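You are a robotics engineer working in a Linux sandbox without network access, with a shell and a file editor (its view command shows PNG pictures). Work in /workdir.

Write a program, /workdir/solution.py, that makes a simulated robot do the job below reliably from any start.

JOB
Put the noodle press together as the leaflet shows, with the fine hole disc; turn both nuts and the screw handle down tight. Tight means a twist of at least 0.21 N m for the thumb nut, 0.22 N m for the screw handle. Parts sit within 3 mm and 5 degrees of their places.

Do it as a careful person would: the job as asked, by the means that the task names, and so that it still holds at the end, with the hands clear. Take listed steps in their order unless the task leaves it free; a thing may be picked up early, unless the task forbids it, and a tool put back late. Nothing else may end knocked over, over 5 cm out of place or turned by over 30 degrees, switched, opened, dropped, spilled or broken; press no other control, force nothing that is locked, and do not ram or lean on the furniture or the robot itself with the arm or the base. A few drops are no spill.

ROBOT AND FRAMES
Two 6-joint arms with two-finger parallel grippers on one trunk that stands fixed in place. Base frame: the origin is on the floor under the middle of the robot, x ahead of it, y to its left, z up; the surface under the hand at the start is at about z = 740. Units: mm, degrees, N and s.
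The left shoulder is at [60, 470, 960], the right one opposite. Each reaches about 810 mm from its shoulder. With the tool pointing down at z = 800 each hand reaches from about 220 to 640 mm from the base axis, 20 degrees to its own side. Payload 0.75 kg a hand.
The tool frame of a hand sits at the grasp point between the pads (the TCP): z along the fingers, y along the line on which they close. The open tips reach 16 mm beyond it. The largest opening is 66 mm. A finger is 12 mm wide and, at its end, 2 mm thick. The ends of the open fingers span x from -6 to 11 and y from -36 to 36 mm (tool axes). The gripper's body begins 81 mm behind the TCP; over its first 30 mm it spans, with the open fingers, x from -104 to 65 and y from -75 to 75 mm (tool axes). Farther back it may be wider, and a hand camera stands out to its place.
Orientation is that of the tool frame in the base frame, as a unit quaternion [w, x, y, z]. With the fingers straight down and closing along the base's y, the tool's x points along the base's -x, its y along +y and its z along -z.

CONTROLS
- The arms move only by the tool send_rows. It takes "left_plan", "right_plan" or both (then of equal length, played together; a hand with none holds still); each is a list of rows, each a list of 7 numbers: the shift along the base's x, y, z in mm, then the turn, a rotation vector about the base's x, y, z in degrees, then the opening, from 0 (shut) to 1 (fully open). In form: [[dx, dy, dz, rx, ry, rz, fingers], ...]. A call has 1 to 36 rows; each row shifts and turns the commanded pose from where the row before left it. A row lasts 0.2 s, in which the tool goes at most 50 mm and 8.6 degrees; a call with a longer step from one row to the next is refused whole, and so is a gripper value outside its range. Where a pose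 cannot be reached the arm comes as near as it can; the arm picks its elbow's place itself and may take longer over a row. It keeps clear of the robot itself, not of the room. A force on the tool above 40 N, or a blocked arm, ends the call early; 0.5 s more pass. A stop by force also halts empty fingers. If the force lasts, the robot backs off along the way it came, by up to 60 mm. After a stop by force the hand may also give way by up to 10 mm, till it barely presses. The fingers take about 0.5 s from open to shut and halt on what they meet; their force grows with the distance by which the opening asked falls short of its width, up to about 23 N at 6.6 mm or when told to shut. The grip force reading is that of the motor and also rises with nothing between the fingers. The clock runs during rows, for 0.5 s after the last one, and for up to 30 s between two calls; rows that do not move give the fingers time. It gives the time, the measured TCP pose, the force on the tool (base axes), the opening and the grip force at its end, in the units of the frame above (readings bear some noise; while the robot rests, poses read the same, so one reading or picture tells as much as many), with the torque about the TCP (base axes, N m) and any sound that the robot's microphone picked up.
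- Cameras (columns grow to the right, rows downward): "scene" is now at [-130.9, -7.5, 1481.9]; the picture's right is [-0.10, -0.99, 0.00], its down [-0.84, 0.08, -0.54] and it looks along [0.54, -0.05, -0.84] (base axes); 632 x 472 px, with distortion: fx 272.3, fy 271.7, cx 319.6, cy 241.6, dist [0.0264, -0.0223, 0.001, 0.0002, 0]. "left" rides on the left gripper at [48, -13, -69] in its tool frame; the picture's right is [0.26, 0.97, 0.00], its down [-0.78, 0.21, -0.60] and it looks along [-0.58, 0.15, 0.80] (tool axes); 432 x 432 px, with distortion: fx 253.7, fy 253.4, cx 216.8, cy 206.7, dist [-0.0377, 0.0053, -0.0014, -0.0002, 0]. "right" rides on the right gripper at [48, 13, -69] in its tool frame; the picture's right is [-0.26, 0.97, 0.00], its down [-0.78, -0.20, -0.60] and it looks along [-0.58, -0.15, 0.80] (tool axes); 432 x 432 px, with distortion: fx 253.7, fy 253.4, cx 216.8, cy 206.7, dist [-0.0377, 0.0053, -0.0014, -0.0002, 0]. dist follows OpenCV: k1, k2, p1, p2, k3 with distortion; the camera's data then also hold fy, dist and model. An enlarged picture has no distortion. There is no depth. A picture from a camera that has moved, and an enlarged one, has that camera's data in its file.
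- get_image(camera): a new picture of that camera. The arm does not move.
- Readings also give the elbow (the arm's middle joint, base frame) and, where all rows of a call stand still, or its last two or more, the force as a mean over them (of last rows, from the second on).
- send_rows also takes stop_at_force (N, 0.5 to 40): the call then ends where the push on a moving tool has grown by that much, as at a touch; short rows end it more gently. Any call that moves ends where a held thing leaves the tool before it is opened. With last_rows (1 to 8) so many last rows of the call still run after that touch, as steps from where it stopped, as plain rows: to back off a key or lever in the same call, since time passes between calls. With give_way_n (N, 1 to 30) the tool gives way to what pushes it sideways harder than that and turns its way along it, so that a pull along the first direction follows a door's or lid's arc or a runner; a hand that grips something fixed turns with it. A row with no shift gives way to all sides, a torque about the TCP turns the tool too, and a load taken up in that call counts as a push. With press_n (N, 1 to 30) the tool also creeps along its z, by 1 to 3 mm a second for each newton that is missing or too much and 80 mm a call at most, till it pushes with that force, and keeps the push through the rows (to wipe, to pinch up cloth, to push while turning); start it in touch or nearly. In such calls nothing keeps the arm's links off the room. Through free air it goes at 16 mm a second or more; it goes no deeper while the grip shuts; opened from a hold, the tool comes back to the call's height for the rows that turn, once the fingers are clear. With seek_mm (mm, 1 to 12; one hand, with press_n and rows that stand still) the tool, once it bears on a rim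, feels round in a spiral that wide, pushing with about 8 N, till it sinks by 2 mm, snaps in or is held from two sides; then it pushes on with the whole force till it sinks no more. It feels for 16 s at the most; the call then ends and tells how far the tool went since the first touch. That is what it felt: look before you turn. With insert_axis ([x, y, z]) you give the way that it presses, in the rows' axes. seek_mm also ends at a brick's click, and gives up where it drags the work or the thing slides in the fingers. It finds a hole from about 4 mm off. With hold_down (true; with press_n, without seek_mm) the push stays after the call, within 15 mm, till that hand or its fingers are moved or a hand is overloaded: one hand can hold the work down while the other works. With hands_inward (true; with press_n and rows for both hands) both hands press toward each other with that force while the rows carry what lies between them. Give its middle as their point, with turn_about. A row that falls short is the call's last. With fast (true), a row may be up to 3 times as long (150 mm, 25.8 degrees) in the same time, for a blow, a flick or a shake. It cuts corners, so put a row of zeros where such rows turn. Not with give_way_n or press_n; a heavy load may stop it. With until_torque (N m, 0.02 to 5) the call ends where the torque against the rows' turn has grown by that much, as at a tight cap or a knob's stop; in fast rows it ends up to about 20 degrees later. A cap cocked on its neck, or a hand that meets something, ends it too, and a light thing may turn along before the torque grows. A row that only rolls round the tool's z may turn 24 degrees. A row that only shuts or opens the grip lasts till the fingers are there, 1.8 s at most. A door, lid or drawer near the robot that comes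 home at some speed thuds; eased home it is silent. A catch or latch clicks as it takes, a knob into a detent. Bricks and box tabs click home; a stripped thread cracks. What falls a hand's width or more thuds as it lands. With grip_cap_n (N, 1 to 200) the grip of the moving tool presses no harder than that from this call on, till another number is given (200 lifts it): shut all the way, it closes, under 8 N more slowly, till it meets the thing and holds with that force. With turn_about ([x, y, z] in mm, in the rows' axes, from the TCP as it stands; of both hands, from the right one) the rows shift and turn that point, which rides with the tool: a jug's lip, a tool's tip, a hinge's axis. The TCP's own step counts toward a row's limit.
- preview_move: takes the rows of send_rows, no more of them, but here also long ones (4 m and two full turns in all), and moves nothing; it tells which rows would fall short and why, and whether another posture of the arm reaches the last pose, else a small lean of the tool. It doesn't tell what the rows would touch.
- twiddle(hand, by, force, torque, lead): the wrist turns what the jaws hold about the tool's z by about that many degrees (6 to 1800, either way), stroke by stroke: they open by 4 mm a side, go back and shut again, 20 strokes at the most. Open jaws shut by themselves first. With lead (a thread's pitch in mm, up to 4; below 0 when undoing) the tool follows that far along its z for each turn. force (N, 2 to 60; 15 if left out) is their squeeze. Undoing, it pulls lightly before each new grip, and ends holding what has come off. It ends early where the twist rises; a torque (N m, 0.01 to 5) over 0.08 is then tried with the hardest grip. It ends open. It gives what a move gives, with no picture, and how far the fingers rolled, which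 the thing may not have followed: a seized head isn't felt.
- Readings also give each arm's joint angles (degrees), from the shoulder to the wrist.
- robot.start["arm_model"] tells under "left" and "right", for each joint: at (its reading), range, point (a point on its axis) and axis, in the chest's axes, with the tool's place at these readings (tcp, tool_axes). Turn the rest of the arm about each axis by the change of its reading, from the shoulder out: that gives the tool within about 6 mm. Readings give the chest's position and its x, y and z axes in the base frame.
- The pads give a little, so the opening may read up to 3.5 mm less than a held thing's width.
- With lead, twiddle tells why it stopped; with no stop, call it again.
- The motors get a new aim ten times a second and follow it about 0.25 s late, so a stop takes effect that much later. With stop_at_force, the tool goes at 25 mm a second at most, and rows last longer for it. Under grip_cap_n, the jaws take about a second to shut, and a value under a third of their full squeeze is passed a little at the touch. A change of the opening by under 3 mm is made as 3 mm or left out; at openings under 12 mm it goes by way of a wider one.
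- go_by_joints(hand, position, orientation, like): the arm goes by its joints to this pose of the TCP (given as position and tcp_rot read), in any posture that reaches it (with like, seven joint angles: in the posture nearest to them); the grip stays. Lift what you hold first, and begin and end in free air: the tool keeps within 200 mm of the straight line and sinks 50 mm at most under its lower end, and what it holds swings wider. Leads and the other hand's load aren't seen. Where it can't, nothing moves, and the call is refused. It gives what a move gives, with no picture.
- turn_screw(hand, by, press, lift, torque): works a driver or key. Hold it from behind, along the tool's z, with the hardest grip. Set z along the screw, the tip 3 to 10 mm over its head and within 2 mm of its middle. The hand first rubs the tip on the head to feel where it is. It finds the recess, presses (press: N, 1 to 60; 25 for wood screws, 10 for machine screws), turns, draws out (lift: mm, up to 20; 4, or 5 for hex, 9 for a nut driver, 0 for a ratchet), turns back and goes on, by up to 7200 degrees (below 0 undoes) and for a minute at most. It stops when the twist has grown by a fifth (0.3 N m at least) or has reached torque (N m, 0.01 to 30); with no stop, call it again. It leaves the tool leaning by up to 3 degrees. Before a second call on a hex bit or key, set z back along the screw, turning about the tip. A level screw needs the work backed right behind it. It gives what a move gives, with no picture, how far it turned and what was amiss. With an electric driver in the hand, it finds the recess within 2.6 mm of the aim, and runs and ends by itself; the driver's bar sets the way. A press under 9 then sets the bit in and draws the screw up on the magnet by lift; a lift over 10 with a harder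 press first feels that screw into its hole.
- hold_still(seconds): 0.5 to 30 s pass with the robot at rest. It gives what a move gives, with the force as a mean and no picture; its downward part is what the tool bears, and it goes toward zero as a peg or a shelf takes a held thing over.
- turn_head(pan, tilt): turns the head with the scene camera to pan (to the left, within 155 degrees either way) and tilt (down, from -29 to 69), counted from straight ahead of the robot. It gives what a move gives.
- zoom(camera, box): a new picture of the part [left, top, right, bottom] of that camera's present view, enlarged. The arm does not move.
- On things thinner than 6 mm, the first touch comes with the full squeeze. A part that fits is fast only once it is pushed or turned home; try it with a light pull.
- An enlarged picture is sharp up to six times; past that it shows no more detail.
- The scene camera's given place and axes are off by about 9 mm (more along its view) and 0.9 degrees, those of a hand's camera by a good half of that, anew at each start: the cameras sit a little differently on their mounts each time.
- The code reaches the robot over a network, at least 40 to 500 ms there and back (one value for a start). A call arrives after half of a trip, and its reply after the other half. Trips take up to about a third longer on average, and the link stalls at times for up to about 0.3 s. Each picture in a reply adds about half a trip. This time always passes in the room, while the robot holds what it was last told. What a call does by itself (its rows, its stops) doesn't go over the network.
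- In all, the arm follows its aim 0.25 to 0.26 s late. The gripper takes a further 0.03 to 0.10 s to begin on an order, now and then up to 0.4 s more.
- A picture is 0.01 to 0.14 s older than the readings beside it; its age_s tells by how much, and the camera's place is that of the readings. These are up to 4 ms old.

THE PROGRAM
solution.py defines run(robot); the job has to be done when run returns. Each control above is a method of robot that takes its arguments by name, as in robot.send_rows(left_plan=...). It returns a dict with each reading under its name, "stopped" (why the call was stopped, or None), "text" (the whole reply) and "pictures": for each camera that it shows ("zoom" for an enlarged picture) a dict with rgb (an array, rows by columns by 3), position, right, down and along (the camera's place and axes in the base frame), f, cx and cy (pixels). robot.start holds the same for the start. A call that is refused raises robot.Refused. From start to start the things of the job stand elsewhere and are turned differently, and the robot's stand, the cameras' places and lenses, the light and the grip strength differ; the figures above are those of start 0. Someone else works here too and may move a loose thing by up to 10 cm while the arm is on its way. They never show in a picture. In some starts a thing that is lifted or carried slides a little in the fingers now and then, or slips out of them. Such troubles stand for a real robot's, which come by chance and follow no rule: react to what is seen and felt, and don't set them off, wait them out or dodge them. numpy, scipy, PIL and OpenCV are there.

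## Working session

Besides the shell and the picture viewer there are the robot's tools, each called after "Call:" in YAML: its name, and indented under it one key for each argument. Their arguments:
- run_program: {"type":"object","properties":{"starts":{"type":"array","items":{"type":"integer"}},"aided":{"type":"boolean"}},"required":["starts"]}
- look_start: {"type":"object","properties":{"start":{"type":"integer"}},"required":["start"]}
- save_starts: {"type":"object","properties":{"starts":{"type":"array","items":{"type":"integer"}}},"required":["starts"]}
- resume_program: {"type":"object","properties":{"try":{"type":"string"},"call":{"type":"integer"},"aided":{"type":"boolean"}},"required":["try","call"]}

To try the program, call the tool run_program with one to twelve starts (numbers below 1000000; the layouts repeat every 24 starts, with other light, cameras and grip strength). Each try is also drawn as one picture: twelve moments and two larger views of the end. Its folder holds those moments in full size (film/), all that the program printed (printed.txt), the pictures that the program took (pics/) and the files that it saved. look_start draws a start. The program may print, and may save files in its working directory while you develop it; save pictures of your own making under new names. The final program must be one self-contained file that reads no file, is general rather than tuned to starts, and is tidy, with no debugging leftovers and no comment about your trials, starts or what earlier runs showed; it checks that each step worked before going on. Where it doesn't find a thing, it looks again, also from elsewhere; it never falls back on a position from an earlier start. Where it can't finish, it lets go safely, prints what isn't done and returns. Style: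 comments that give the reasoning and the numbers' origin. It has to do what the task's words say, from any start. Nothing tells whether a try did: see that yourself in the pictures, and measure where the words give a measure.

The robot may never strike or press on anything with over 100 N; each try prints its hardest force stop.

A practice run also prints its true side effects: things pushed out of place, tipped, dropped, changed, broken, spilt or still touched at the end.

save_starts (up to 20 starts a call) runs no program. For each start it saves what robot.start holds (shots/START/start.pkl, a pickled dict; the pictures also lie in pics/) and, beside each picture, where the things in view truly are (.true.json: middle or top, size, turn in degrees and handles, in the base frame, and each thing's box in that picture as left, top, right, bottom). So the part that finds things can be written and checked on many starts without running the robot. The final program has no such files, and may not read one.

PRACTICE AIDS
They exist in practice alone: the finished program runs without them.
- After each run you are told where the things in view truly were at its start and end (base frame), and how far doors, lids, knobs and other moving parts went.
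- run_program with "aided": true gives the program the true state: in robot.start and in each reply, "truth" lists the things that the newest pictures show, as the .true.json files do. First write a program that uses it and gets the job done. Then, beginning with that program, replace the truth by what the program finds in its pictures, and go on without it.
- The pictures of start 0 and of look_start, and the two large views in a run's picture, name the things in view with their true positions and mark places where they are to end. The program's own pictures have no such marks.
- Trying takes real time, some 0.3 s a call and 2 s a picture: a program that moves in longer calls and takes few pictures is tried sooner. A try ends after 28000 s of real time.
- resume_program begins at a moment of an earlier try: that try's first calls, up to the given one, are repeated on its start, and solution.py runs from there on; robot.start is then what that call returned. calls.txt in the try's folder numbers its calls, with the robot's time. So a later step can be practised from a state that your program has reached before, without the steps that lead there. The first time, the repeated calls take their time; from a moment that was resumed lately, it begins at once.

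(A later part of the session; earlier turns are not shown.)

```bash
cd /workdir; cat src/85_plan.py
```

```text
# ---------------------------------------------------------------- where to take a thing, and how to get it to its place

# hold is the tool's pose in the thing's frame. A plumb grip is one by which the wrist can screw the thing home;
# a backward one is left along the fingers, as there is no room above it.
Grip = collections.namedtuple("Grip", "hold width opening cost plumb backward", defaults=[False])
Move = collections.namedtuple("Move", "cost thing arm grip seat")
HOVER = 6.0  # the height over a rim from which a thing is lowered


def aimed(point, depth, tilt=0.0, lean=0.0, x=2.0):
    """The tool pose that has a point so deep between the fingers, tilted about the line on which they close
    and leaning across it. The pads' middle is 2 mm to the tool's +x."""
    turn = rot((lean, 0, 0)) @ rot((0, 180 - tilt, 0))
    return pose(point - turn @ (x, 0, TIP - depth), turn)


def grips(point, depth, width, opening, most, lean=0.0, base=pose(), cost=0.0, plumb=False):
    """Grips at every tilt up to most. Tilting keeps the pads flat on upright walls, and adds to the reach."""
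    return [Grip(base @ aimed(point, depth, tilt, lean), width, opening, cost + (tilt / 30) ** 2, plumb)
            for tilt in (*range(-50, 41, 10), 45, 50, 55) if abs(tilt) <= most]


def on_screw(x, z, yaw):
    """Frames at a point of the lying screw, in which a grip comes down on either flat side of the handle."""
    return [pose((x, 0, z), (side, 0, 0)) @ spun(yaw + turn) for side in (90, -90) for turn in (0, 180)]


def on_boss(yaw, tilt):
    """A grip on the bar's boss, which is only 8 mm high: the tips' lowest corner is at its foot."""
    hold = spun(yaw) @ aimed((0, 0, 0), 2, tilt, x=3.2 + np.clip(tilt / 6, -3.3, 3.3))
    return Grip(shifted(hold, (14.7 - lowest_tip(hold, 28)) * UP), 28, 42, 6 + (tilt / 30) ** 2, False)


GRIPS = {
    # The dish is too wide, so it is pinched by its wall. It hangs level when the fingers lean out with the
    # wall's inner side, by 21 degrees.
    DISH: grips((0, 46.5, 11.5), 6.5, 3.5, 12, 50, -21) + grips((0, -46.5, 11.5), 6.5, 3.5, 12, 50, 21),
    DISC: grips((0, 0, 2), 4, 51, WIDEST, 50),
    BARREL: grips((0, 0, 44), 9, 50, WIDEST, 55),
    PISTON: grips((0, 0, 65), 9, 17.8, 40, 55),
    # The bar's weight swings it between the pads unless it is held near its middle. Far away, it can only be had
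    # by its round boss, with the fingers pointing outward.
    BAR: [grip for x in (0, -10, 10, -20, 20) for grip in grips((x, 0, 8.5), 4.5, 30, 44, 50, cost=(x / 10) ** 2)]
         + [on_boss(yaw, tilt) for yaw in range(30, 151, 20) for tilt in range(-50, 51, 10)],
    NUT: [Grip(aimed((0, 0, 10), 4.5, x=0), 29.7, 46, 0, True), *grips((0, 0, 10), 4.5, 29.7, 46, 55)],
    # The screw can swing between fingers that hold its handle by the ends. By its shank, or by one half of
    # the handle, it is only carried.
    SCREW: [grip for base in on_screw(0, 90, 90) for grip in grips((0, 0, 0), 6.5, 62, WIDEST, 30, base=base, plumb=True)]
           + [grip for base in on_screw(0, 44, 90) for grip in grips((0, 0, 0), 7, 12, 30, 55, base=base)]
           + [grip for base in on_screw(-21, 90, 0) + on_screw(21, 90, 0)
              for grip in grips((0, 0, 0), 5.5, 18, 34, 55, base=base, cost=3)],
}
# A nut or the bar may land upside down. One hand then takes it from below and passes it to the other.
# On the bar, the two pairs of fingers need 2 cm between them.
FROM_BELOW = {NUT: grips((0, 0, -10), 4.5, 29.7, 46, 55, base=pose(turn=(180, 0, 0))),
              BAR: [grip for x in (0, -11, 11, -21, 21)
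                    for grip in grips((x, 0, -5.5), 4.5, 30, 44, 50, base=pose(turn=(180, 0, 0)), cost=abs(abs(x) - 11) / 3)]}
FROM_ABOVE = {NUT: [GRIPS[NUT][0]._replace(hold=spun(spin) @ GRIPS[NUT][0].hold) for spin in range(0, 360, 30)],
              BAR: [grip for spin in (0, 180) for x in (0, -11, 11, -21, 21)
                    for grip in grips((x, 0, 8.5), 4.5, 30, 44, 0, base=spun(spin), cost=(x / 10) ** 2)]}


def spins(kind):
    """The turns about its own axis that leave a thing looking the same."""
    return range(0, 360, kind.period or 10)


def way_out(tool, backward=False):
    """The steepest direction in which the fingers leave a thing without brushing it, or else straight back."""
    return -tool[:3, 2] if backward else unit(UP - tool[:3, 1] * tool[2, 1])


def released(grip):
    """The opening that lets go."""
    return min(grip.width + 12, grip.opening)


class Seat(collections.namedtuple("Seat", "parent local gate lift drop sideways plumb", defaults=(0, 35, 0, 0, False))):
    """Where a thing is to go: a pose on a parent (None for the table). Over that, in mm: gate is the rim that
    it has to pass, lift the height over the rim from which the hand first looks, and drop where it is let go.
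    sideways is how far it has to come in from the side."""

    @property
    def place(self):
        return self.local if self.parent is None else self.parent.place @ self.local

    def turned(self, kind, angle):
        middle = apply(self.local, (0, 0, kind.shape.middle[2]))
        return self._replace(local=turned_about(self.local, middle, angle * UP))

    def way(self, hold):
        """The tool's poses on the way in; the last but one hovers over the rim."""
        place = self.place
        tool = place @ hold
        way = [shifted(tool, (self.gate + HOVER) * UP), shifted(tool, self.drop * UP)]
        if self.sideways:
            side = self.parent.place[:3, 1]
            side = self.sideways * side * np.sign(side @ (tool - place)[:3, 3]) + 6 * UP
            way = [shifted(way[0], side), shifted(way[0], side / 3)] + way
        return [shifted(way[0], self.lift * UP)] + way


def in_line(held):
    """Whether a screw with this pose in the tool's frame points along the fingers."""
    return norm(swing(-held[:3, 2], UP)) < 5


def folding(arm, frame, held, obstacles):
    """The strain and the tool's poses of swinging the screw upright between the fingers, which hold it by the ends
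    of its handle. Its shank goes under the cross bar's edge, and the hand rises round that edge."""
    def at(angle, clear=0.0, back=0.0):
        along = rot(angle * np.cross(UP, out)) @ UP
        across = np.cross(np.cross(UP, out), along)
        # The shank, of radius 6, bears on the edge 18 mm from its tip.
        return pose(edge + (72 + back) * along + (6 + clear) * across - turn @ apply(held, HANDLE), turn)

    shank, options = -held[:3, 2], []
    start = np.degrees(np.arctan2(abs(shank[0]), shank[2]))
    for side in (1, -1):
        out, edge = side * frame.place[:3, 1], apply(frame.place, (0, side * 15, BAR_SEAT))
        turn = rot((0, 0, bearing(out * np.sign(shank[0])))) @ rot((0, 180, 0))
        way = [at(start, 10, 40), at(start, 10), *map(at, np.linspace(start, 0, int(start / 6) + 2)), at(0, 10), at(0, 10, 60)]
        options.append((arm.strain([way[0], *way[1::3]], obstacles), way))
    return min(options, key=rating)


class Planner:
    """Chooses hand, grip and turn for taking one thing somewhere. others are the kinds and poses of the rest."""

    def __init__(self, rig, thing, others=None, choice=None):
        self.rig, self.thing, self.kind = rig, thing, thing.kind
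        self.others = rig.layout(but=[thing]) if others is None else others
        self.obstacles = Obstacles(self.others)
        self.grips = sorted(choice or GRIPS[self.kind], key=lambda grip: grip.cost)
        self._takes = {}

    def take(self, arm, grip, place):
        """The least strain with which this grip takes the thing from a place, and the grip so turned."""
        key = arm, id(grip), place.tobytes()
        if key not in self._takes:
            base = self.rig.ground(apply(place, [self.kind.shape.middle]))[0]
            # The tips stay off the ground, at the cost of a shallower grip. Only for a disc they go right down.
            floor, shallow = (TABLE + base, 8) if self.kind is DISC else (TABLE + base + 1.5, 3)
            options = [(np.inf, None)]
            for backward in (False, True):
                for spin in spins(self.kind):
                    tool = place @ spun(spin) @ grip.hold
                    sunk = max(0, floor - lowest_tip(tool, grip.opening))
                    if tool[2, 2] < -0.45 and sunk < shallow:
                        tool = shifted(tool, sunk * UP)
                        way = [shifted(tool, by * way_out(tool, backward)) for by in (60, 25, 4 if base else 0)]
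                        cost = arm.strain(way, self.obstacles, grip.opening, 1 if base else 3)
                        if self.kind in CARRY and np.isfinite(cost):
                            cost += self.heave(arm, grip, tool, place)
                        # Fingers that close on a slope roll a lying thing away.
                        options.append((cost + sunk / 2 + 5 * abs(tool[2, 1]),
                                        grip._replace(hold=inv(place) @ tool, backward=backward)))
                self._takes[key] = min(options, key=rating)
                if self._takes[key][1]:
                    break
        return self._takes[key]

    def heave(self, arm, grip, tool, place):
        """The strain of lifting a heavy thing. One that lies too far out is first slid nearer along the table."""
        slide = arm.overreach(tool, self.kind)
        lane = [moved_balls(shifted(place, share * slide), self.kind.balls) for share in np.linspace(0.2, 1, 5)]
        if norm(slide) and self.obstacles.room(np.vstack(lane), table=False) < min(norm(slide) / 3, 12):
            return np.inf
        way = [shifted(tool, slide + by * UP) for by in (25, 4)]
        return arm.strain(way, self.obstacles, grip.width, 1, self.kind) / 2 + norm(slide) / 20

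    def options(self, arms, place=None):
        """Cost, hand and grip for each way to take the thing: from a place, or as it is now."""
        holder = self.thing.parent
        if place is None and holder in self.rig.arms:
            return [(0.0, holder, holder.hold)] * (holder in arms)
        place = self.thing.place if place is None else place
        takes = ((arm, *self.take(arm, grip, place)) for grip in self.grips for arm in arms)
        return ((cost + grip.cost, arm, grip) for arm, cost, grip in takes if grip)

    def takers(self):
        return [arm for arm in self.rig.arms if any(self.options([arm]))]

    def strain(self, arm, grip, seat):
        """The strain of taking the thing, so held, down to the seat just as that is turned."""
        way = seat.way(grip.hold)
        way[-1] = shifted(way[-1], (3 if seat.parent else 7) * UP)  # at the very end the fingers may touch
        back = [shifted(way[-1], by * way_out(way[-1], True)) for by in (20, 45) if seat.sideways]
        # Beside the ring there is just room for the shut fingers; as they open, one may brush it.
        cost = arm.strain(way + back, self.obstacles, grip.width if seat.sideways else released(grip), 1, self.kind)
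        if np.isfinite(cost):
            # Up to the seat itself, the thing needs room of its own.
            load = [moved_balls(tool @ inv(grip.hold), self.kind.balls) for tool in way[:-2 if seat.parent else None]]
            if self.obstacles.room(np.vstack(load), table=False) > (4 if seat.parent else 18):
                # With the camera beyond the bar's end, the bar does not hide the post that a nut is to go on.
                return cost + bool(seat.parent) * max(0, -(seat.local @ grip.hold)[:2, 0] @ seat.local[:2, 3] / STUD)
        return np.inf

    def put(self, arm, grip, seat):
        """The least strain with which the thing, so held, goes to the seat, and the seat so turned."""
        if seat.plumb and not grip.plumb:
            return np.inf, None
        if seat.plumb and self.kind is SCREW and not in_line(inv(grip.hold)):
            cost = folding(arm, seat.parent, inv(grip.hold), self.obstacles)[0]
            return cost, seat if np.isfinite(cost) else None
        angles = spins(self.kind) if seat.parent and self.kind is not SCREW else range(0, 360, 20)
        seats = [seat.turned(self.kind, angle) for angle in angles]
        return min([(np.inf, None), *((self.strain(arm, grip, seat), seat) for seat in seats)], key=rating)

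    def putters(self, seat, arms):
        return [arm for arm in arms if any(self.put(arm, grip, seat)[1] for grip in self.grips)]

    def direct(self, seat, arms, place=None):
        """The best move straight to the seat; None if there is none."""
        best = None
        for cost, arm, grip in self.options(arms, place):
            if best and grip.cost > best.cost:
                break
            if not best or cost < best.cost:
                more, turned = self.put(arm, grip, seat)
                if turned and (not best or cost + more < best.cost):
                    best = Move(cost + more, self.thing, arm, grip, turned)
        return best

    def aside(self, toward, onward):
        """The best move to a free spot on the table, near one of these arms. onward tells what it would cost
        to go on from a pose there, or None if that pose will not do."""
        def beyond(point, arms):
            return min(max(norm((point - arm.link.shoulder)[:2]) - 470, 0) for arm in arms)

        def promise(spot):
            room = self.obstacles.room(np.array([[*spot, radius]]), table=False, enough=60)
            return np.inf if room < 15 else (1.5 * beyond(spot, toward) + beyond(spot, takers) - 2 * room
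                                             + 0.1 * norm(spot - self.thing.middle))

        takers = self.takers()
        if not takers:
            return None
        lying = self.kind.lying(0, 0)
        lying = shifted(lying, -apply(lying, self.kind.shape.middle) * (1, 1, 0))
        radius = np.ptp(apply(lying, self.kind.balls[:, :3])[:, :2], axis=0).min() / 2
        spots = grid(np.arange(self.rig.near + 30 + radius, 600, 35), np.arange(-560, 561, 35), [TABLE + 10])
        moves = []
        for spot in sorted(spots, key=promise)[:90]:
            seat = Seat(None, shifted(lying, spot * (1, 1, 0)))
            # A first guess at the turn spares most of the search for a move.
            move = any(onward(seat.turned(self.kind, angle).place) is not None
                       for angle in range(0, max(self.kind.period, 1), 60)) and self.direct(seat, takers)
            if move and apply(move.seat.place, self.kind.balls[:, :3])[:, 0].min() > self.rig.near + 20:
                more = onward(move.seat.place)
                moves += [] if more is None else [move._replace(cost=move.cost + more)]
            if len(moves) == 3:
                break
        return min(moves, key=lambda move: move.cost, default=None)

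    def route(self, seat, arms):
        """The move to the seat; or else one to a spot from which another hand or grip gets the thing there;
        or else one that at least brings it within reach of that other hand."""
        def onward(place):
            move = self.direct(seat, putters, place)
            return move and move.cost

        move = self.direct(seat, arms)
        putters = [] if move else self.putters(seat, arms)
        if putters:
            move = self.aside(putters, onward)
            if not move and not any(self.options(putters)):
                move = self.aside(putters, lambda place: min(map(rating, self.options(putters, place)), default=None))
        return move


def make_room(rig, thing, seat, arms, movable):
    """A move that takes away one of the movable parts, if that part keeps the thing from its seat."""
    def distance(other):
        return min(norm((other.middle - point)[:2]) for point in (thing.middle, seat.place[:3, 3]))

    for other in sorted((other for other in movable if distance(other) < 220), key=distance):
        rest = rig.layout(but=[thing, other])
        if Planner(rig, thing, rest).route(seat, arms):
            def onward(place):
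                middle = apply(place, other.shape.middle)
                return 0 if min(norm((middle - point)[:2]) for point in (thing.middle, seat.place[:3, 3])) > 220 else None

            move = Planner(rig, other).aside(rig.arms, onward)
            if move:
                return move
    return None


def meeting(rig, thing, arm, hold):
    """The strain, this arm's pose and the other's grip for passing on a thing that it holds from below."""
    other, best = rig.other(arm), (np.inf, None, None)
    room, side = Obstacles(rig.layout(but=[thing])), np.sign(arm.link.shoulder[1])
    for z, yaw, pitch, roll in itertools.product((900, 1000, 1100), (50, 70, 90), (0, 20, 40), range(0, 360, 30)):
        there = pose((400, 0, z), rot((0, 0, side * yaw)) @ rot((0, 90 + pitch, 0)) @ rot((0, 0, roll)))
        way = [shifted(there, -by * there[:3, 2]) for by in (60, 25, 0)]
        cost = z / 200 + other.strain(way, room, least=25, load=thing.kind)  # the lower, the shorter a fall
        for grip in FROM_ABOVE[thing.kind] if cost < best[0] else ():
            place = there @ inv(grip.hold)
            tool = place @ hold
            total = cost + grip.cost + arm.strain([tool, shifted(tool, -50 * tool[:3, 2])], room, least=25, load=thing.kind)
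            if total < best[0] and room.room(moved_balls(place, thing.kind.balls)) > 25:
                giver = Obstacles([], np.vstack(arm.balls(arm.solve(tool), grip.width)))
                total += max(other.strain(way, giver, opening, 2) for opening in (grip.opening, grip.width))
                best = min(best, (total, tool, grip._replace(backward=True)), key=rating)
    return best


# ---------------------------------------------------------------- bringing the frame within reach

# path holds the frame's poses; in_way the loose parts that lie on it.
Haul = collections.namedtuple("Haul", "cost arm post path in_way")
PINCH, BITE = 100.0, 17.0  # a post is pinched just over the bridge, lest the frame tip, and deep between the fingers


def workable(arm, frame, margin=0.0):
    """Whether this arm's wrist gets upright over both studs and over the screw, even margin mm farther out."""
    for point in ((0, 0, BOSS_TOP + 115), (-STUD, 0, STUD_TOP + 42), (STUD, 0, STUD_TOP + 42)):
        point = apply(frame, point)
        out = unit((point - arm.link.shoulder) * (1, 1, 0))
        q = arm.solve(pose(point + margin * out, rot((0, 0, bearing(out))) @ rot((0, 180, 0))))
        if q is None or spare(q) < 3:
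            return False
    return True


def towed(frame, post, step):
    """The frame's pose after one post is pulled by a small step. It trails like a cart, held back by the friction
    under its base, which on average acts 62 mm from the middle."""
    across = np.cross(UP, frame[:3, 0]) * post
    turn = np.degrees(across @ step / (62 ** 2 + post ** 2))
    return shifted(turned_about(frame, apply(frame, (post, 0, 0)), turn * UP), step)


def hauls(rig, arm, frame, movable):
    """All pulls on a post, straight or curved, that make the frame workable for this arm and keep it off what
    must stay; each as short as can be, and also drawn out by 4, 8 and 12 cm."""
    base = np.c_[grid(np.linspace(-85, 85, 9), np.linspace(-55, 55, 6), [8]), np.full(54, 10)]
    fixed = Obstacles(rig.layout(but=[thing for thing in rig.things if thing.root is frame or thing in movable]))
    loose = {thing: Obstacles([(thing.kind, thing.place)]) for thing in movable}
    at_start = fixed.room(moved_balls(frame.place, base), table=False)
    for post, aside, bend in itertools.product((-STUD, STUD), range(-80, 81, 10), (0, -2, 2, -4, 4)):
        way = bearing(arm.link.shoulder - apply(frame.place, (post, 0, 0))) + aside
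        # A frame that is pushed by its rear post would jack-knife.
        pushed = max(0, 0.3 - np.sign(post) * np.cos(np.radians(way - yaw_of(frame.place))))
        path, overhang, beyond = [frame.place], 0, 0
        while len(path) < 42 and beyond <= 12:
            path = path + [towed(path[-1], post, 10 * rot((0, 0, way + bend * len(path)))[:, 0])]
            balls = moved_balls(path[-1], base)
            # A corner may stand out over the table's edge; with its middle near that, the frame would tip.
            overhang = max(overhang, rig.near - balls[:, 0].min())
            if fixed.room(balls, table=False) < min(at_start - 1 + len(path), 14) or path[-1][0, 3] < rig.near + 40:
                break
            if workable(arm, path[-1], 12):
                if beyond % 4 == 0:
                    lane = np.vstack([moved_balls(place, base) for place in path[::-3]])
                    in_way = [thing for thing in movable if loose[thing].room(lane, table=False) < 15]
                    cost = len(path) / 8 + len(in_way) + 4 * pushed + overhang / 15 + abs(bend) / 6
                    yield Haul(cost, arm, post, path, in_way)
                beyond += 1


def layout_after(rig, frame, place, but=()):
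    """The kinds and poses of the things, with the frame and what it bears moved to a place."""
    move = place @ inv(frame.place)
    return [(thing.kind, move @ thing.place if thing.root is frame else thing.place)
            for thing in rig.things if thing not in but]


def stretches(path):
    """A haul's path in even parts of up to 11 cm. In a longer one the pull turns too far from the hold."""
    marks = np.linspace(0, len(path) - 1, (len(path) - 2) // 11 + 2).round().astype(int)
    return [path[first:last + 1] for first, last in zip(marks, marks[1:])]


def pinch(rig, haul, frame, stretch):
    """The strain and the tool's first pose for the best hold on the post over a stretch of the haul."""
    best, poses = (np.inf, None), [stretch[k] for k in (0, len(stretch) // 2, -1)]
    posts = [apply(place, (haul.post, 0, PINCH)) for place in poses]
    pull = unit(posts[-1] - posts[0])
    scenes = [Obstacles(layout_after(rig, frame, place, haul.in_way)) for place in poses]
    for yaw, tilt in itertools.product(range(0, 360, 15), (-55, -45, 35, 45, 55)):
        tool = upright(*posts[0], yaw) @ aimed((0, 0, 0), BITE, tilt)
        # The post creeps between the pads unless it is pulled along the line on which they close. The worst is a
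        # pull that draws it toward their tips.
        cost = 3 * (1 - (tool[:3, 1] @ pull) ** 2) + 6 * max(0, -tool[:3, 2] @ pull)
        for post, scene in zip(posts, scenes):
            if cost < best[0]:
                there = shifted(tool, post - posts[0])
                cost += haul.arm.strain([shifted(there, by * way_off(tool)) for by in (45, 22, 0)], scene, 36) / 3
        best = min(best, (cost, tool), key=rating)
    return best


def way_off(tool):
    """The direction in which tilted fingers leave an upright post."""
    return unit(unit(-tool[:3, 2] * (1, 1, 0)) + 0.4 * UP)


def choice_of_hauls(rig, arm, frame, movable):
    """The hauls that this arm can pinch, the easiest first, and of those that end alike only one."""
    ends = []
    for haul in sorted(hauls(rig, arm, frame, movable), key=rating)[:250]:
        if all(norm(gap(haul.path[-1], end) * (1, 1, 0, 0, 0, 2.5)) > 35 for end in ends):
            haul = haul._replace(cost=haul.cost + sum(pinch(rig, haul, frame, part)[0] for part in stretches(haul.path)))
            if np.isfinite(haul.cost):
                ends.append(haul.path[-1])
                # What the frame would shut in has to go first as well.
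                shut_in = [thing for thing in movable if thing not in haul.in_way and not Planner(
                    rig, thing, layout_after(rig, frame, haul.path[-1], [thing, *haul.in_way])).takers()]
                yield haul._replace(in_way=haul.in_way + shut_in)


def out_of_way(rig, frame, haul, thing):
    """A move that takes a part off the frame's path, to where the hauling arm gets at it afterwards."""
    def onward(place):
        if lane.room(moved_balls(place, thing.kind.balls), table=False) > 25:
            for grip in later.grips:
                cost = later.take(haul.arm, grip, place)[0] + grip.cost
                if np.isfinite(cost):
                    return cost
        return None

    lane = Obstacles([(FRAME, place) for place in haul.path[::-2]])
    later = Planner(rig, thing, layout_after(rig, frame, haul.path[-1], [thing]))
    return Planner(rig, thing).aside([haul.arm], onward)
```

```bash
cd /workdir; cat src/87_handle.py; cat src/60_room.py
```

```text
# ---------------------------------------------------------------- taking and putting

def check_way_up(rig, arm, thing):
    """From afar, a nut or the bar looks much the same either way up; from near, one of the two fits better."""
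    def merit(fit):
        return fit.merit * min(1, 0.5 + colour_share(view, colours(view), thing.kind, fit.place)[0])

    view = rig.picture(arm.camera, thing)
    doubt = rig.belief.expect(thing, arm.camera)[1] + np.diag(np.square([2, 2, 2, 3, 3, 2]))
    starts = [thing.place] + [thing.place @ turned_about(pose(), z * UP, (180, 0, 0))
                              for z in (thing.shape.middle[2], thing.kind.bulk[0, 2])]
    same, *overs = (locate(view, thing.shape, start, doubt, rig.blockers(view, thing)) for start in starts)
    over = max(overs, key=merit)
    if merit(over) > max(merit(same), 0.5):
        thing.put(None, over.place, [2, 2, 1, 2, 2, 2])
        raise Trouble(f"the {thing.name} lies the other way up")


def approach(rig, arm, thing, grip):
    """Brings the open fingers round a thing, looking again as they come nearer."""
    def over(height):
        tool = thing.place @ grip.hold
        return shifted(tool, height * way_out(tool, grip.backward))

    rig.travel(arm, arm.reach(over(60)))
    if thing.moved and thing.parent is None and thing.kind in FROM_BELOW:
        check_way_up(rig, arm, thing)
    rig.confirm(arm.camera, thing)
    arm.glide(over(30), 12)
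    rig.confirm(arm.camera, thing)
    for _ in range(3):
        arm.settle(over(16), -10 * way_out(arm.place, grip.backward))
        rig.confirm(arm.camera, thing)
        if norm(gap(arm.place, over(16))[:2]) < 1:
            break
    arm.glide(over(0), 5)


def holds(arm, width):
    """The pads give, so the opening reads up to 3.5 mm less than the width that they hold."""
    return max(width - 4.5, 0.4) < arm.reading("opening") < width + 2


def look_at_load(rig, arm):
    """Finds how the thing lies in the fingers. It may have slid along the pads, or swung between them."""
    thing = arm.load
    if not holds(arm, arm.held.width):
        rig.forget(thing)
        raise Trouble(f"the {thing.name} is no longer in the fingers")
    for doubt in (1, 4):
        thing.loosen([doubt, 0.2, doubt, doubt, 2 * doubt, doubt / 2], arm.place)
        if rig.look(arm.camera, thing):
            return
    view, pads = arm.camera.shoot(), apply(arm.place, (2, 0, 9))
    doubt, blockers = np.diag(np.square([4, 4, 4, 5, 5, 5])), rig.blockers(view, thing)
    starts = [turned_about(thing.place, pads, angle * arm.place[:3, 1]) for angle in range(-90, 91, 10)]
    starts += [shifted(thing.place, -slid * UP) for slid in (8, 16, 24)]
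    fits = [locate(view, thing.shape, start, doubt, blockers) for start in starts]
    # A pose in which little of the thing shows fits too easily.
    best = max(fits, key=lambda fit: fit.merit * (fit.count > 0.4 * max(other.count for other in fits)))
    if best.merit < 0.5:
        raise Trouble(f"the {thing.name} is not as it should be in the fingers")
    thing.put(arm, best.place, [3, 1, 3, 2, 4, 2], arm.place)
    rig.observe(view, thing, start=best.place)


def as_planned(arm, hold):
    """Whether the held thing lies within 4 mm and 8 degrees of this hold."""
    return norm(gap(arm.load.place @ hold, arm.place) * (1, 1, 1, 0.5, 0.5, 0.5)) < 4


def grasp(rig, arm, thing, grip):
    arm.grip(grip.opening)
    approach(rig, arm, thing, grip)
    if thing.kind is DISC and hole_count(arm.camera.shoot(thing.outline), thing) < FEW_HOLES:
        raise WrongDisc("that is not the fine hole disc")
    if lowest_tip(arm.place, grip.opening) < TABLE + 1:
        arm.push(shifted(arm.place, -2.5 * UP))
    arm.grip(0)
    if not holds(arm, grip.width):
        raise Trouble(f"the fingers missed the {thing.name}")
    # Closing draws the thing to the middle between the fingers.
    thing.put(arm, thing.place, [1, 1.5, 1, 2, 2, 1], arm.place)
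    arm.load, arm.held, thing.raised, thing.refuted = thing, grip, 0.0, []
    arm.relax()


def pick(rig, arm, thing, grip):
    if arm.load is thing:
        return
    rig.park(rig.other(arm))
    grasp(rig, arm, thing, grip)
    start = shifted(arm.place, arm.overreach(arm.place, thing.kind))
    if norm(gap(arm.place, start)) > 3:
        arm.glide(shifted(start, 3 * UP), 5)
    # Under a load the stretched arm sags by up to 2 cm; each move makes up for what the last one lacked.
    lifted = shifted(start, (HOVER if grip.backward else 25) * UP)
    for _ in range(3):
        arm.glide(lifted, 6)
        if gap(arm.place, lifted)[2] < (4 if grip.backward else 8):
            break
    if gap(arm.place, lifted)[2] > 20:
        let_go(arm, None, thing.place, flat(3, 3))
        raise Trouble(f"the {arm.hand} hand does not lift the {thing.name}")
    look_at_load(rig, arm)


def turn_over(rig, thing):
    """Takes a thing that lies upside down, and passes it to the other hand, which so has it the right way up."""
    takes = sorted(Planner(rig, thing, choice=FROM_BELOW[thing.kind]).options(rig.arms), key=rating)
    arm, grip = next(((arm, grip) for _, arm, grip in takes if meeting(rig, thing, arm, grip.hold)[2]), (None, None))
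    if grip:
        pick(rig, arm, thing, grip)
        _, tool, grip = meeting(rig, thing, arm, arm.hold.hold)
    if not grip:
        raise Trouble(f"the {thing.name} cannot be turned over")
    rig.travel(arm, arm.reach(tool))
    look_at_load(rig, arm)
    arm.rest()
    grasp(rig, rig.other(arm), thing, grip)
    arm.load = None
    arm.grip(released(arm.held))
    arm.glide(shifted(arm.place, 50 * way_out(arm.place, True)), 6)
    look_at_load(rig, rig.other(arm))
    rig.park(arm)


def let_go(arm, parent, place, sigma):
    """Opens the fingers; the thing is then taken to lie at that place."""
    arm.relax()
    arm.load.put(parent, place, sigma)
    arm.load = None
    arm.grip(released(arm.held))


def misfit(thing, seat):
    """How far a thing is from its seat: sideways, in height, and in tilt."""
    off = inv(seat.place) @ thing.place
    return norm(off[:2, 3]), off[2, 3], tilt_of(off)


def seated(thing, seat):
    aside, height, tilt = misfit(thing, seat)
    # The tilt of a flat thing is seen only to some degrees, but one that is cocked also stands high.
    return thing.parent is seat.parent and aside < 3 and -5 < height < 3 and tilt < 7


def inspect(rig, arm, thing, doubt, views=1):
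    """Finds how a thing sits on the frame, in so many pictures from farther off and from different sides."""
    frame, seen = thing.root, 0
    for arm, rolls in itertools.product((arm, rig.other(arm)), ((-30, 0, 30), (-150, -120, 120, 150), (-90, -60, 60, 90))):
        if seen == views:
            break
        rig.park(rig.other(arm))
        q = rig.vantage(arm, thing.outline, 230, rolls, but=thing)
        if q is not None:
            rig.travel(arm, q)
            arm.grip(WIDEST)
            rig.confirm(arm.camera, frame)
            thing.loosen(np.multiply(doubt, not seen))
            seen += thing in rig.look(arm.camera, frame, thing, points=thing.outline)
    if not seen:
        rig.forget(thing)
        raise Trouble(f"the {thing.name} is not where it was put")


def lay_down(rig, arm, seat):
    """Puts the held thing on the table."""
    thing = arm.load
    rig.travel(arm, arm.reach(seat.way(inv(thing.local))[0]))
    look_at_load(rig, arm)
    _, hover, down = seat.way(inv(thing.local))
    arm.glide(hover, 8)
    for depth in (4, 9):
        if arm.push(shifted(down, -depth * UP))[2] < -2.5:
            break
    if misfit(thing, seat)[1] > 8:
        raise Trouble(f"something lies where the {thing.name} was to go")
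    let_go(arm, None, shifted(seat.place, gap(seat.place, thing.place)[:3] * (1, 1, 0)), flat(3, 3))
    arm.glide(shifted(arm.place, 30 * way_out(arm.place)), 8)
    rig.confirm(arm.camera, thing)


def set_down(rig, arm):
    """Lowers what the hand holds, however that hangs, on the freest spot within reach, till it touches."""
    thing, obstacles = arm.load, rig.obstacles(arm)
    # It may fall over, so the spots are well inside the table's edge and the scene camera's view.
    spots = grid(np.arange(rig.near + 110, 580, 35), np.arange(-420, 421, 35), [TABLE + 10])
    for spot in sorted(spots, key=lambda spot: -obstacles.room(np.array([[*spot, 0]]), table=False, enough=130)):
        for roll in (0, 90, -90):
            tool = upright(*spot, bearing(spot - arm.link.shoulder) + roll) @ aimed((0, 0, 0), 0)
            height = min(apply(tool @ thing.local, thing.kind.balls[:, :3])[:, 2].min(), lowest_tip(tool, WIDEST))
            way = [shifted(tool, (TABLE + by - height) * UP) for by in (70, *range(20, -21, -5))]
            if arm.strain([way[0], way[4]], obstacles, load=thing.kind) < 3:
                rig.travel(arm, arm.reach(way[0]))
                for tool in way[1:]:
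                    if arm.push(tool, 5)[2] < -5:
                        break
                let_go(arm, None, thing.place, flat(10, 10))
                arm.glide(way[0], 8)
                rig.forget(thing)
                return
    raise Trouble(f"there is no room to put the {thing.name} down")


def bring(rig, arm, seat):
    """Carries the held thing to just over the rim of its seat."""
    def way():
        return seat.way(inv(arm.load.local))

    hold = inv(arm.load.local)
    rig.travel(arm, arm.reach(way()[0]))
    look_at_load(rig, arm)
    if not as_planned(arm, hold) and np.isinf(Planner(rig, arm.load).strain(arm, arm.hold, seat)):
        raise Trouble(f"the {arm.load.name} has slid in the fingers")
    for k in range(1, len(way()) - 1):
        rig.confirm(arm.camera, seat.parent.root)
        arm.glide(way()[k], 10)
    rig.confirm(arm.camera, seat.parent.root)


def line_up(rig, arm, seat, within):
    """Brings the held thing to rest over the rim, true to a picture that shows it together with its seat."""
    def hover():
        return seat.way(inv(thing.local))[-2]

    thing = arm.load
    # What counts is the part of it that meets the rim: for the bar, that is its two ends.
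    rim = [(-STUD, 0, 0), (STUD, 0, 0)] if thing.kind is BAR else [(0, 0, 0)]
    for _ in range(5):
        arm.settle(hover(), within=min(within, 0.7))
        thing.loosen([0.3, 0.1, 0.3, 0.2, 0.5, 0.2], arm.place)
        points = np.r_[thing.outline, thing.outline - (HOVER + 12) * UP, [seat.place[:3, 3]]]
        seen = rig.look(arm.camera, seat.parent, thing, points=points)
        if thing not in seen:
            look_at_load(rig, arm)
        if seat.parent not in seen:  # a nut hides all of the frame that is near it
            rig.confirm(arm.camera, seat.parent.root)
        off = apply(thing.place, rim) - apply(hover() @ thing.local, rim)
        if np.linalg.norm(off[:, :2], axis=1).max() < within:
            break


def lower(rig, arm, seat, within):
    """Lowers the held thing into its seat. Where it is caught on the rim, it is lifted and lined up again,
    from the third time on a little to each side in turn."""
    def height():
        return (arm.place - seat.way(inv(arm.load.local))[-1])[2, 3]

    beyond = 4 if seat.plumb else 0 if seat.drop else 2
    for aside in (0, 0, *ring_of(1.5 * within, 0, 5)[[0, 2, 4, 1, 3]]):
        line_up(rig, arm, seat._replace(local=shifted(seat.local, aside)), within)
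        start, depth = arm.place, height()
        # The joints are soft, about 0.6 N a millimetre, so a few millimetres beyond a touch press but lightly.
        for down in [down for down in (HOVER + 7, HOVER + 12) if down < depth] + [depth + beyond]:
            short = arm.push(shifted(start, -down * UP))
            if short[2] < -9:
                break
        if height() < 4.5:
            return
        arm.push(start)
    raise Trouble(f"the {arm.load.name} does not go in")


def tamp(rig, arm, disc, seat):
    """A disc may wedge aslant in the ring. A fingertip on its high edge tips it flat; which edge that is
    hardly shows from above, so each side is pressed in turn."""
    def tips(turn, spot):
        tool = pose(turn=turn) @ aimed((0, 0, 0), 0, x=3.2)
        return shifted(tool, apply(seat.place, spot) - lowest_tip(tool, 0) * UP)

    spots, obstacles = ring_of(15, 4, 6), Obstacles(rig.layout(but=[disc]))
    turns = [rot((0, 0, yaw)) @ rot((0, tilt, 0)) for yaw in range(0, 360, 20) for tilt in (0, -15, 15, -30, 30)]
    strain, turn = min(((arm.strain([tips(turn, spot + 24 * UP) for spot in spots], obstacles, 0, 8), turn)
                        for turn in turns), key=rating)
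    if np.isfinite(strain):
        rig.park(rig.other(arm))
        rig.travel(arm, arm.reach(tips(turn, 70 * UP)))
        arm.grip(0)
        rig.confirm(arm.camera, seat.parent)
        for spot in spots:
            arm.settle(tips(turn, spot + 26 * UP), within=1.5)
            arm.push(tips(turn, spot))
            arm.push(tips(turn, spot + 26 * UP), 6)
        disc.put(seat.parent, seat.place, flat(0.5))


def see_to(rig, arm, thing, seat, views):
    """Takes a better look at a part that does not seem to sit right."""
    if thing.kind is DISC:
        tamp(rig, arm, thing, seat)
    inspect(rig, arm, thing, [2, 2, 3, 4, 4, 1], views)


def insert(rig, arm, seat, within):
    """Lowers the held thing, which is over the rim of its seat, lets go and sees how it sits."""
    thing = arm.load
    lower(rig, arm, seat, within)
    if seat.plumb:
        # A nut or the screw stays on the start of its thread, with the fingers round it.
        let_go(arm, seat.parent, thing.place, [1.5, 1.5, 2, 3, 3, 0.5])
    elif seat.sideways:
        let_go(arm, seat.parent, seat.place, flat(2, 0.5))
        arm.glide(shifted(arm.place, 45 * way_out(arm.place, True)), 5)
    else:
        let_go(arm, seat.parent, seat.place, [1.5, 1.5, 2, 3, 3, 0.5])
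        arm.glide(shifted(arm.place, 25 * way_out(arm.place)), 6)
        rig.confirm(arm.camera, thing.root)
        if not (rig.look(arm.camera, thing) and seated(thing, seat)):
            see_to(rig, arm, thing, seat, views=1)


def centre(rig, arm, dish, seat, within, allowed):
    """Nothing guides the dish to the middle of the base, and it may shift as the fingers open. So it is measured
    from two sides, and taken again till it lies within allowed, which grows with each try."""
    for allowed in (*np.linspace(allowed, 2.4, 4), np.inf):
        inspect(rig, arm, dish, flat(2.5), views=2)
        options = list(Planner(rig, dish).options(rig.arms)) if allowed < misfit(dish, seat)[0] < 20 else []
        if not options:
            return
        _, arm, grip = min(options, key=rating)
        pick(rig, arm, dish, grip)
        insert(rig, arm, seat.turned(DISH, yaw_of(dish.place) - yaw_of(seat.place)), within)


def pull(rig, frame, haul, stretch):
    """Pinches the post and pulls the frame along one stretch, leg by leg, or till the post creeps in the fingers."""
    def post(place):
        return apply(place, (haul.post, 0, PINCH))

    def before(distance):
        return shifted(hold, post(frame.place) - post(stretch[0]) + distance * way_off(hold))

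    def check(good, mishap):
        # The fingers are wedges: the deeper the post of 14 mm lies between them, the less their opening reads.
        if not (good and 6 < arm.reading("opening") < 16):
            raise Trouble(mishap)

    arm, hold = haul.arm, pinch(rig, haul, frame, stretch)[1]
    if hold is None:
        raise Trouble("the fingers do not get at the frame's post")
    arm.grip(36)
    rig.travel(arm, arm.reach(before(55)))
    rig.confirm(arm.camera, frame)
    arm.settle(before(28), -10 * way_off(hold), within=1.5)
    rig.confirm(arm.camera, frame)
    arm.glide(before(0), 5)
    try:
        arm.grip(0)
        check(True, "the fingers missed the post")
        start, lag = shifted(arm.place, -post(frame.place)), np.zeros(3)
        for place in [*stretch[2:-1:2], *stretch[-1:] * 4]:
            was = arm.place
            # The frame takes up to 25 N, under which the soft arm trails its command by up to 10 cm.
            # Each leg allows for the last one's lag.
            lag = arm.push(shifted(start, post(place) + lag), 5) * (1, 1, 0)
            frame.local = towed(frame.place, haul.post, gap(was, arm.place)[:3] * (1, 1, 0))
            frame.loosen([3, 3, 1, 1, 1, 3])
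            rig.confirm(arm.camera, frame)
            check(tilt_of(frame.place) < 6 and norm(lag) < 125, "the frame does not follow")
            crept = (apply(arm.place, (2, 0, TIP - BITE)) - post(frame.place)) @ way_off(hold)
            if not -14 < crept < 7 or norm(post(frame.place) - post(stretch[-1])) < 6:
                break
    finally:
        arm.relax()
        arm.grip(36)
        arm.glide(shifted(arm.place, 45 * way_off(hold)), 8)
        frame.put(None, FRAME.lying(*frame.place[:2, 3], yaw_of(frame.place)), flat(4, 3))
    rig.confirm(arm.camera, frame)


def drag(rig, frame, haul):
    """Takes the frame along a haul's path, with a new hold on its post for each stretch."""
    post = (haul.post, 0, PINCH)
    track = np.array([apply(place, post) for place in haul.path])
    rig.park(rig.other(haul.arm))
    for _ in range(10):
        path = [frame.place]
        for point in track[cdist(track, [apply(frame.place, post)]).argmin() + 1:]:
            path.append(towed(path[-1], haul.post, (point - apply(path[-1], post)) * (1, 1, 0)))
        if len(path) < 2 + workable(haul.arm, frame.place, 8):
            return
        pull(rig, frame, haul, stretches(path)[0])
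    raise Trouble("the frame does not follow")
# ---------------------------------------------------------------- keeping clear

def moved_balls(place, balls):
    return np.c_[apply(place, balls[:, :3]), balls[:, 3]]


PLATFORM = slab((-300, -700, 780), (195, 700, 838))  # what the arms are bolted to


class Obstacles:
    """The table, the robot's platform, the bulk of some things, and some balls (the other arm)."""

    def __init__(self, things, balls=None):
        blocks = [(place @ pose(block[:3]), block[3:]) for kind, place in things for block in kind.bulk]
        blocks.append((pose(PLATFORM[:3]), PLATFORM[3:]))
        back = np.array([inv(place) for place, _ in blocks]).reshape(-1, 4, 4)
        self.turns, self.shifts = back[:, :3, :3], back[:, :3, 3]
        self.sizes = np.array([size for _, size in blocks]).reshape(-1, 5)
        self.centres = np.array([place[:3, 3] for place, _ in blocks]).reshape(-1, 3)
        self.radii = np.hypot(np.hypot(*self.sizes[:, :2].T) + self.sizes[:, 3], self.sizes[:, 2])
        self.balls = balls

    def room(self, balls, table=True, enough=40.0):
        """The least gap between the balls and any obstacle, up to enough."""
        points, radius = balls[:, :3], balls[:, 3]
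        least = min(enough, (points[:, 2] - radius).min() - TABLE) if table else enough
        low, high = (points - radius[:, None]).min(0), (points + radius[:, None]).max(0)
        near = np.linalg.norm(self.centres - self.centres.clip(low, high), axis=1) < self.radii + enough
        if near.any():
            hx, hy, hz, r, wall = self.sizes[near].T[:, :, None]
            x, y, z = np.abs(self.turns[near] @ points.T + self.shifts[near][:, :, None]).transpose(1, 0, 2)
            x, y, z = x - hx, y - hy, z - hz
            out = np.hypot(x.clip(0), y.clip(0)) + np.minimum(np.maximum(x, y), 0) - r
            out = np.maximum(out, -out - wall)
            distance = np.hypot(out.clip(0), z.clip(0)) + np.minimum(np.maximum(out, z), 0)
            least = min(least, (distance - radius).min())
        if self.balls is not None:
            other = self.balls[:, :3]
            other = self.balls[np.linalg.norm(other - other.clip(low, high), axis=1) < self.balls[:, 3] + enough]
            if len(other):
                least = min(least, (cdist(points, other[:, :3]) - radius[:, None] - other[:, 3]).min())
        return float(least)
```

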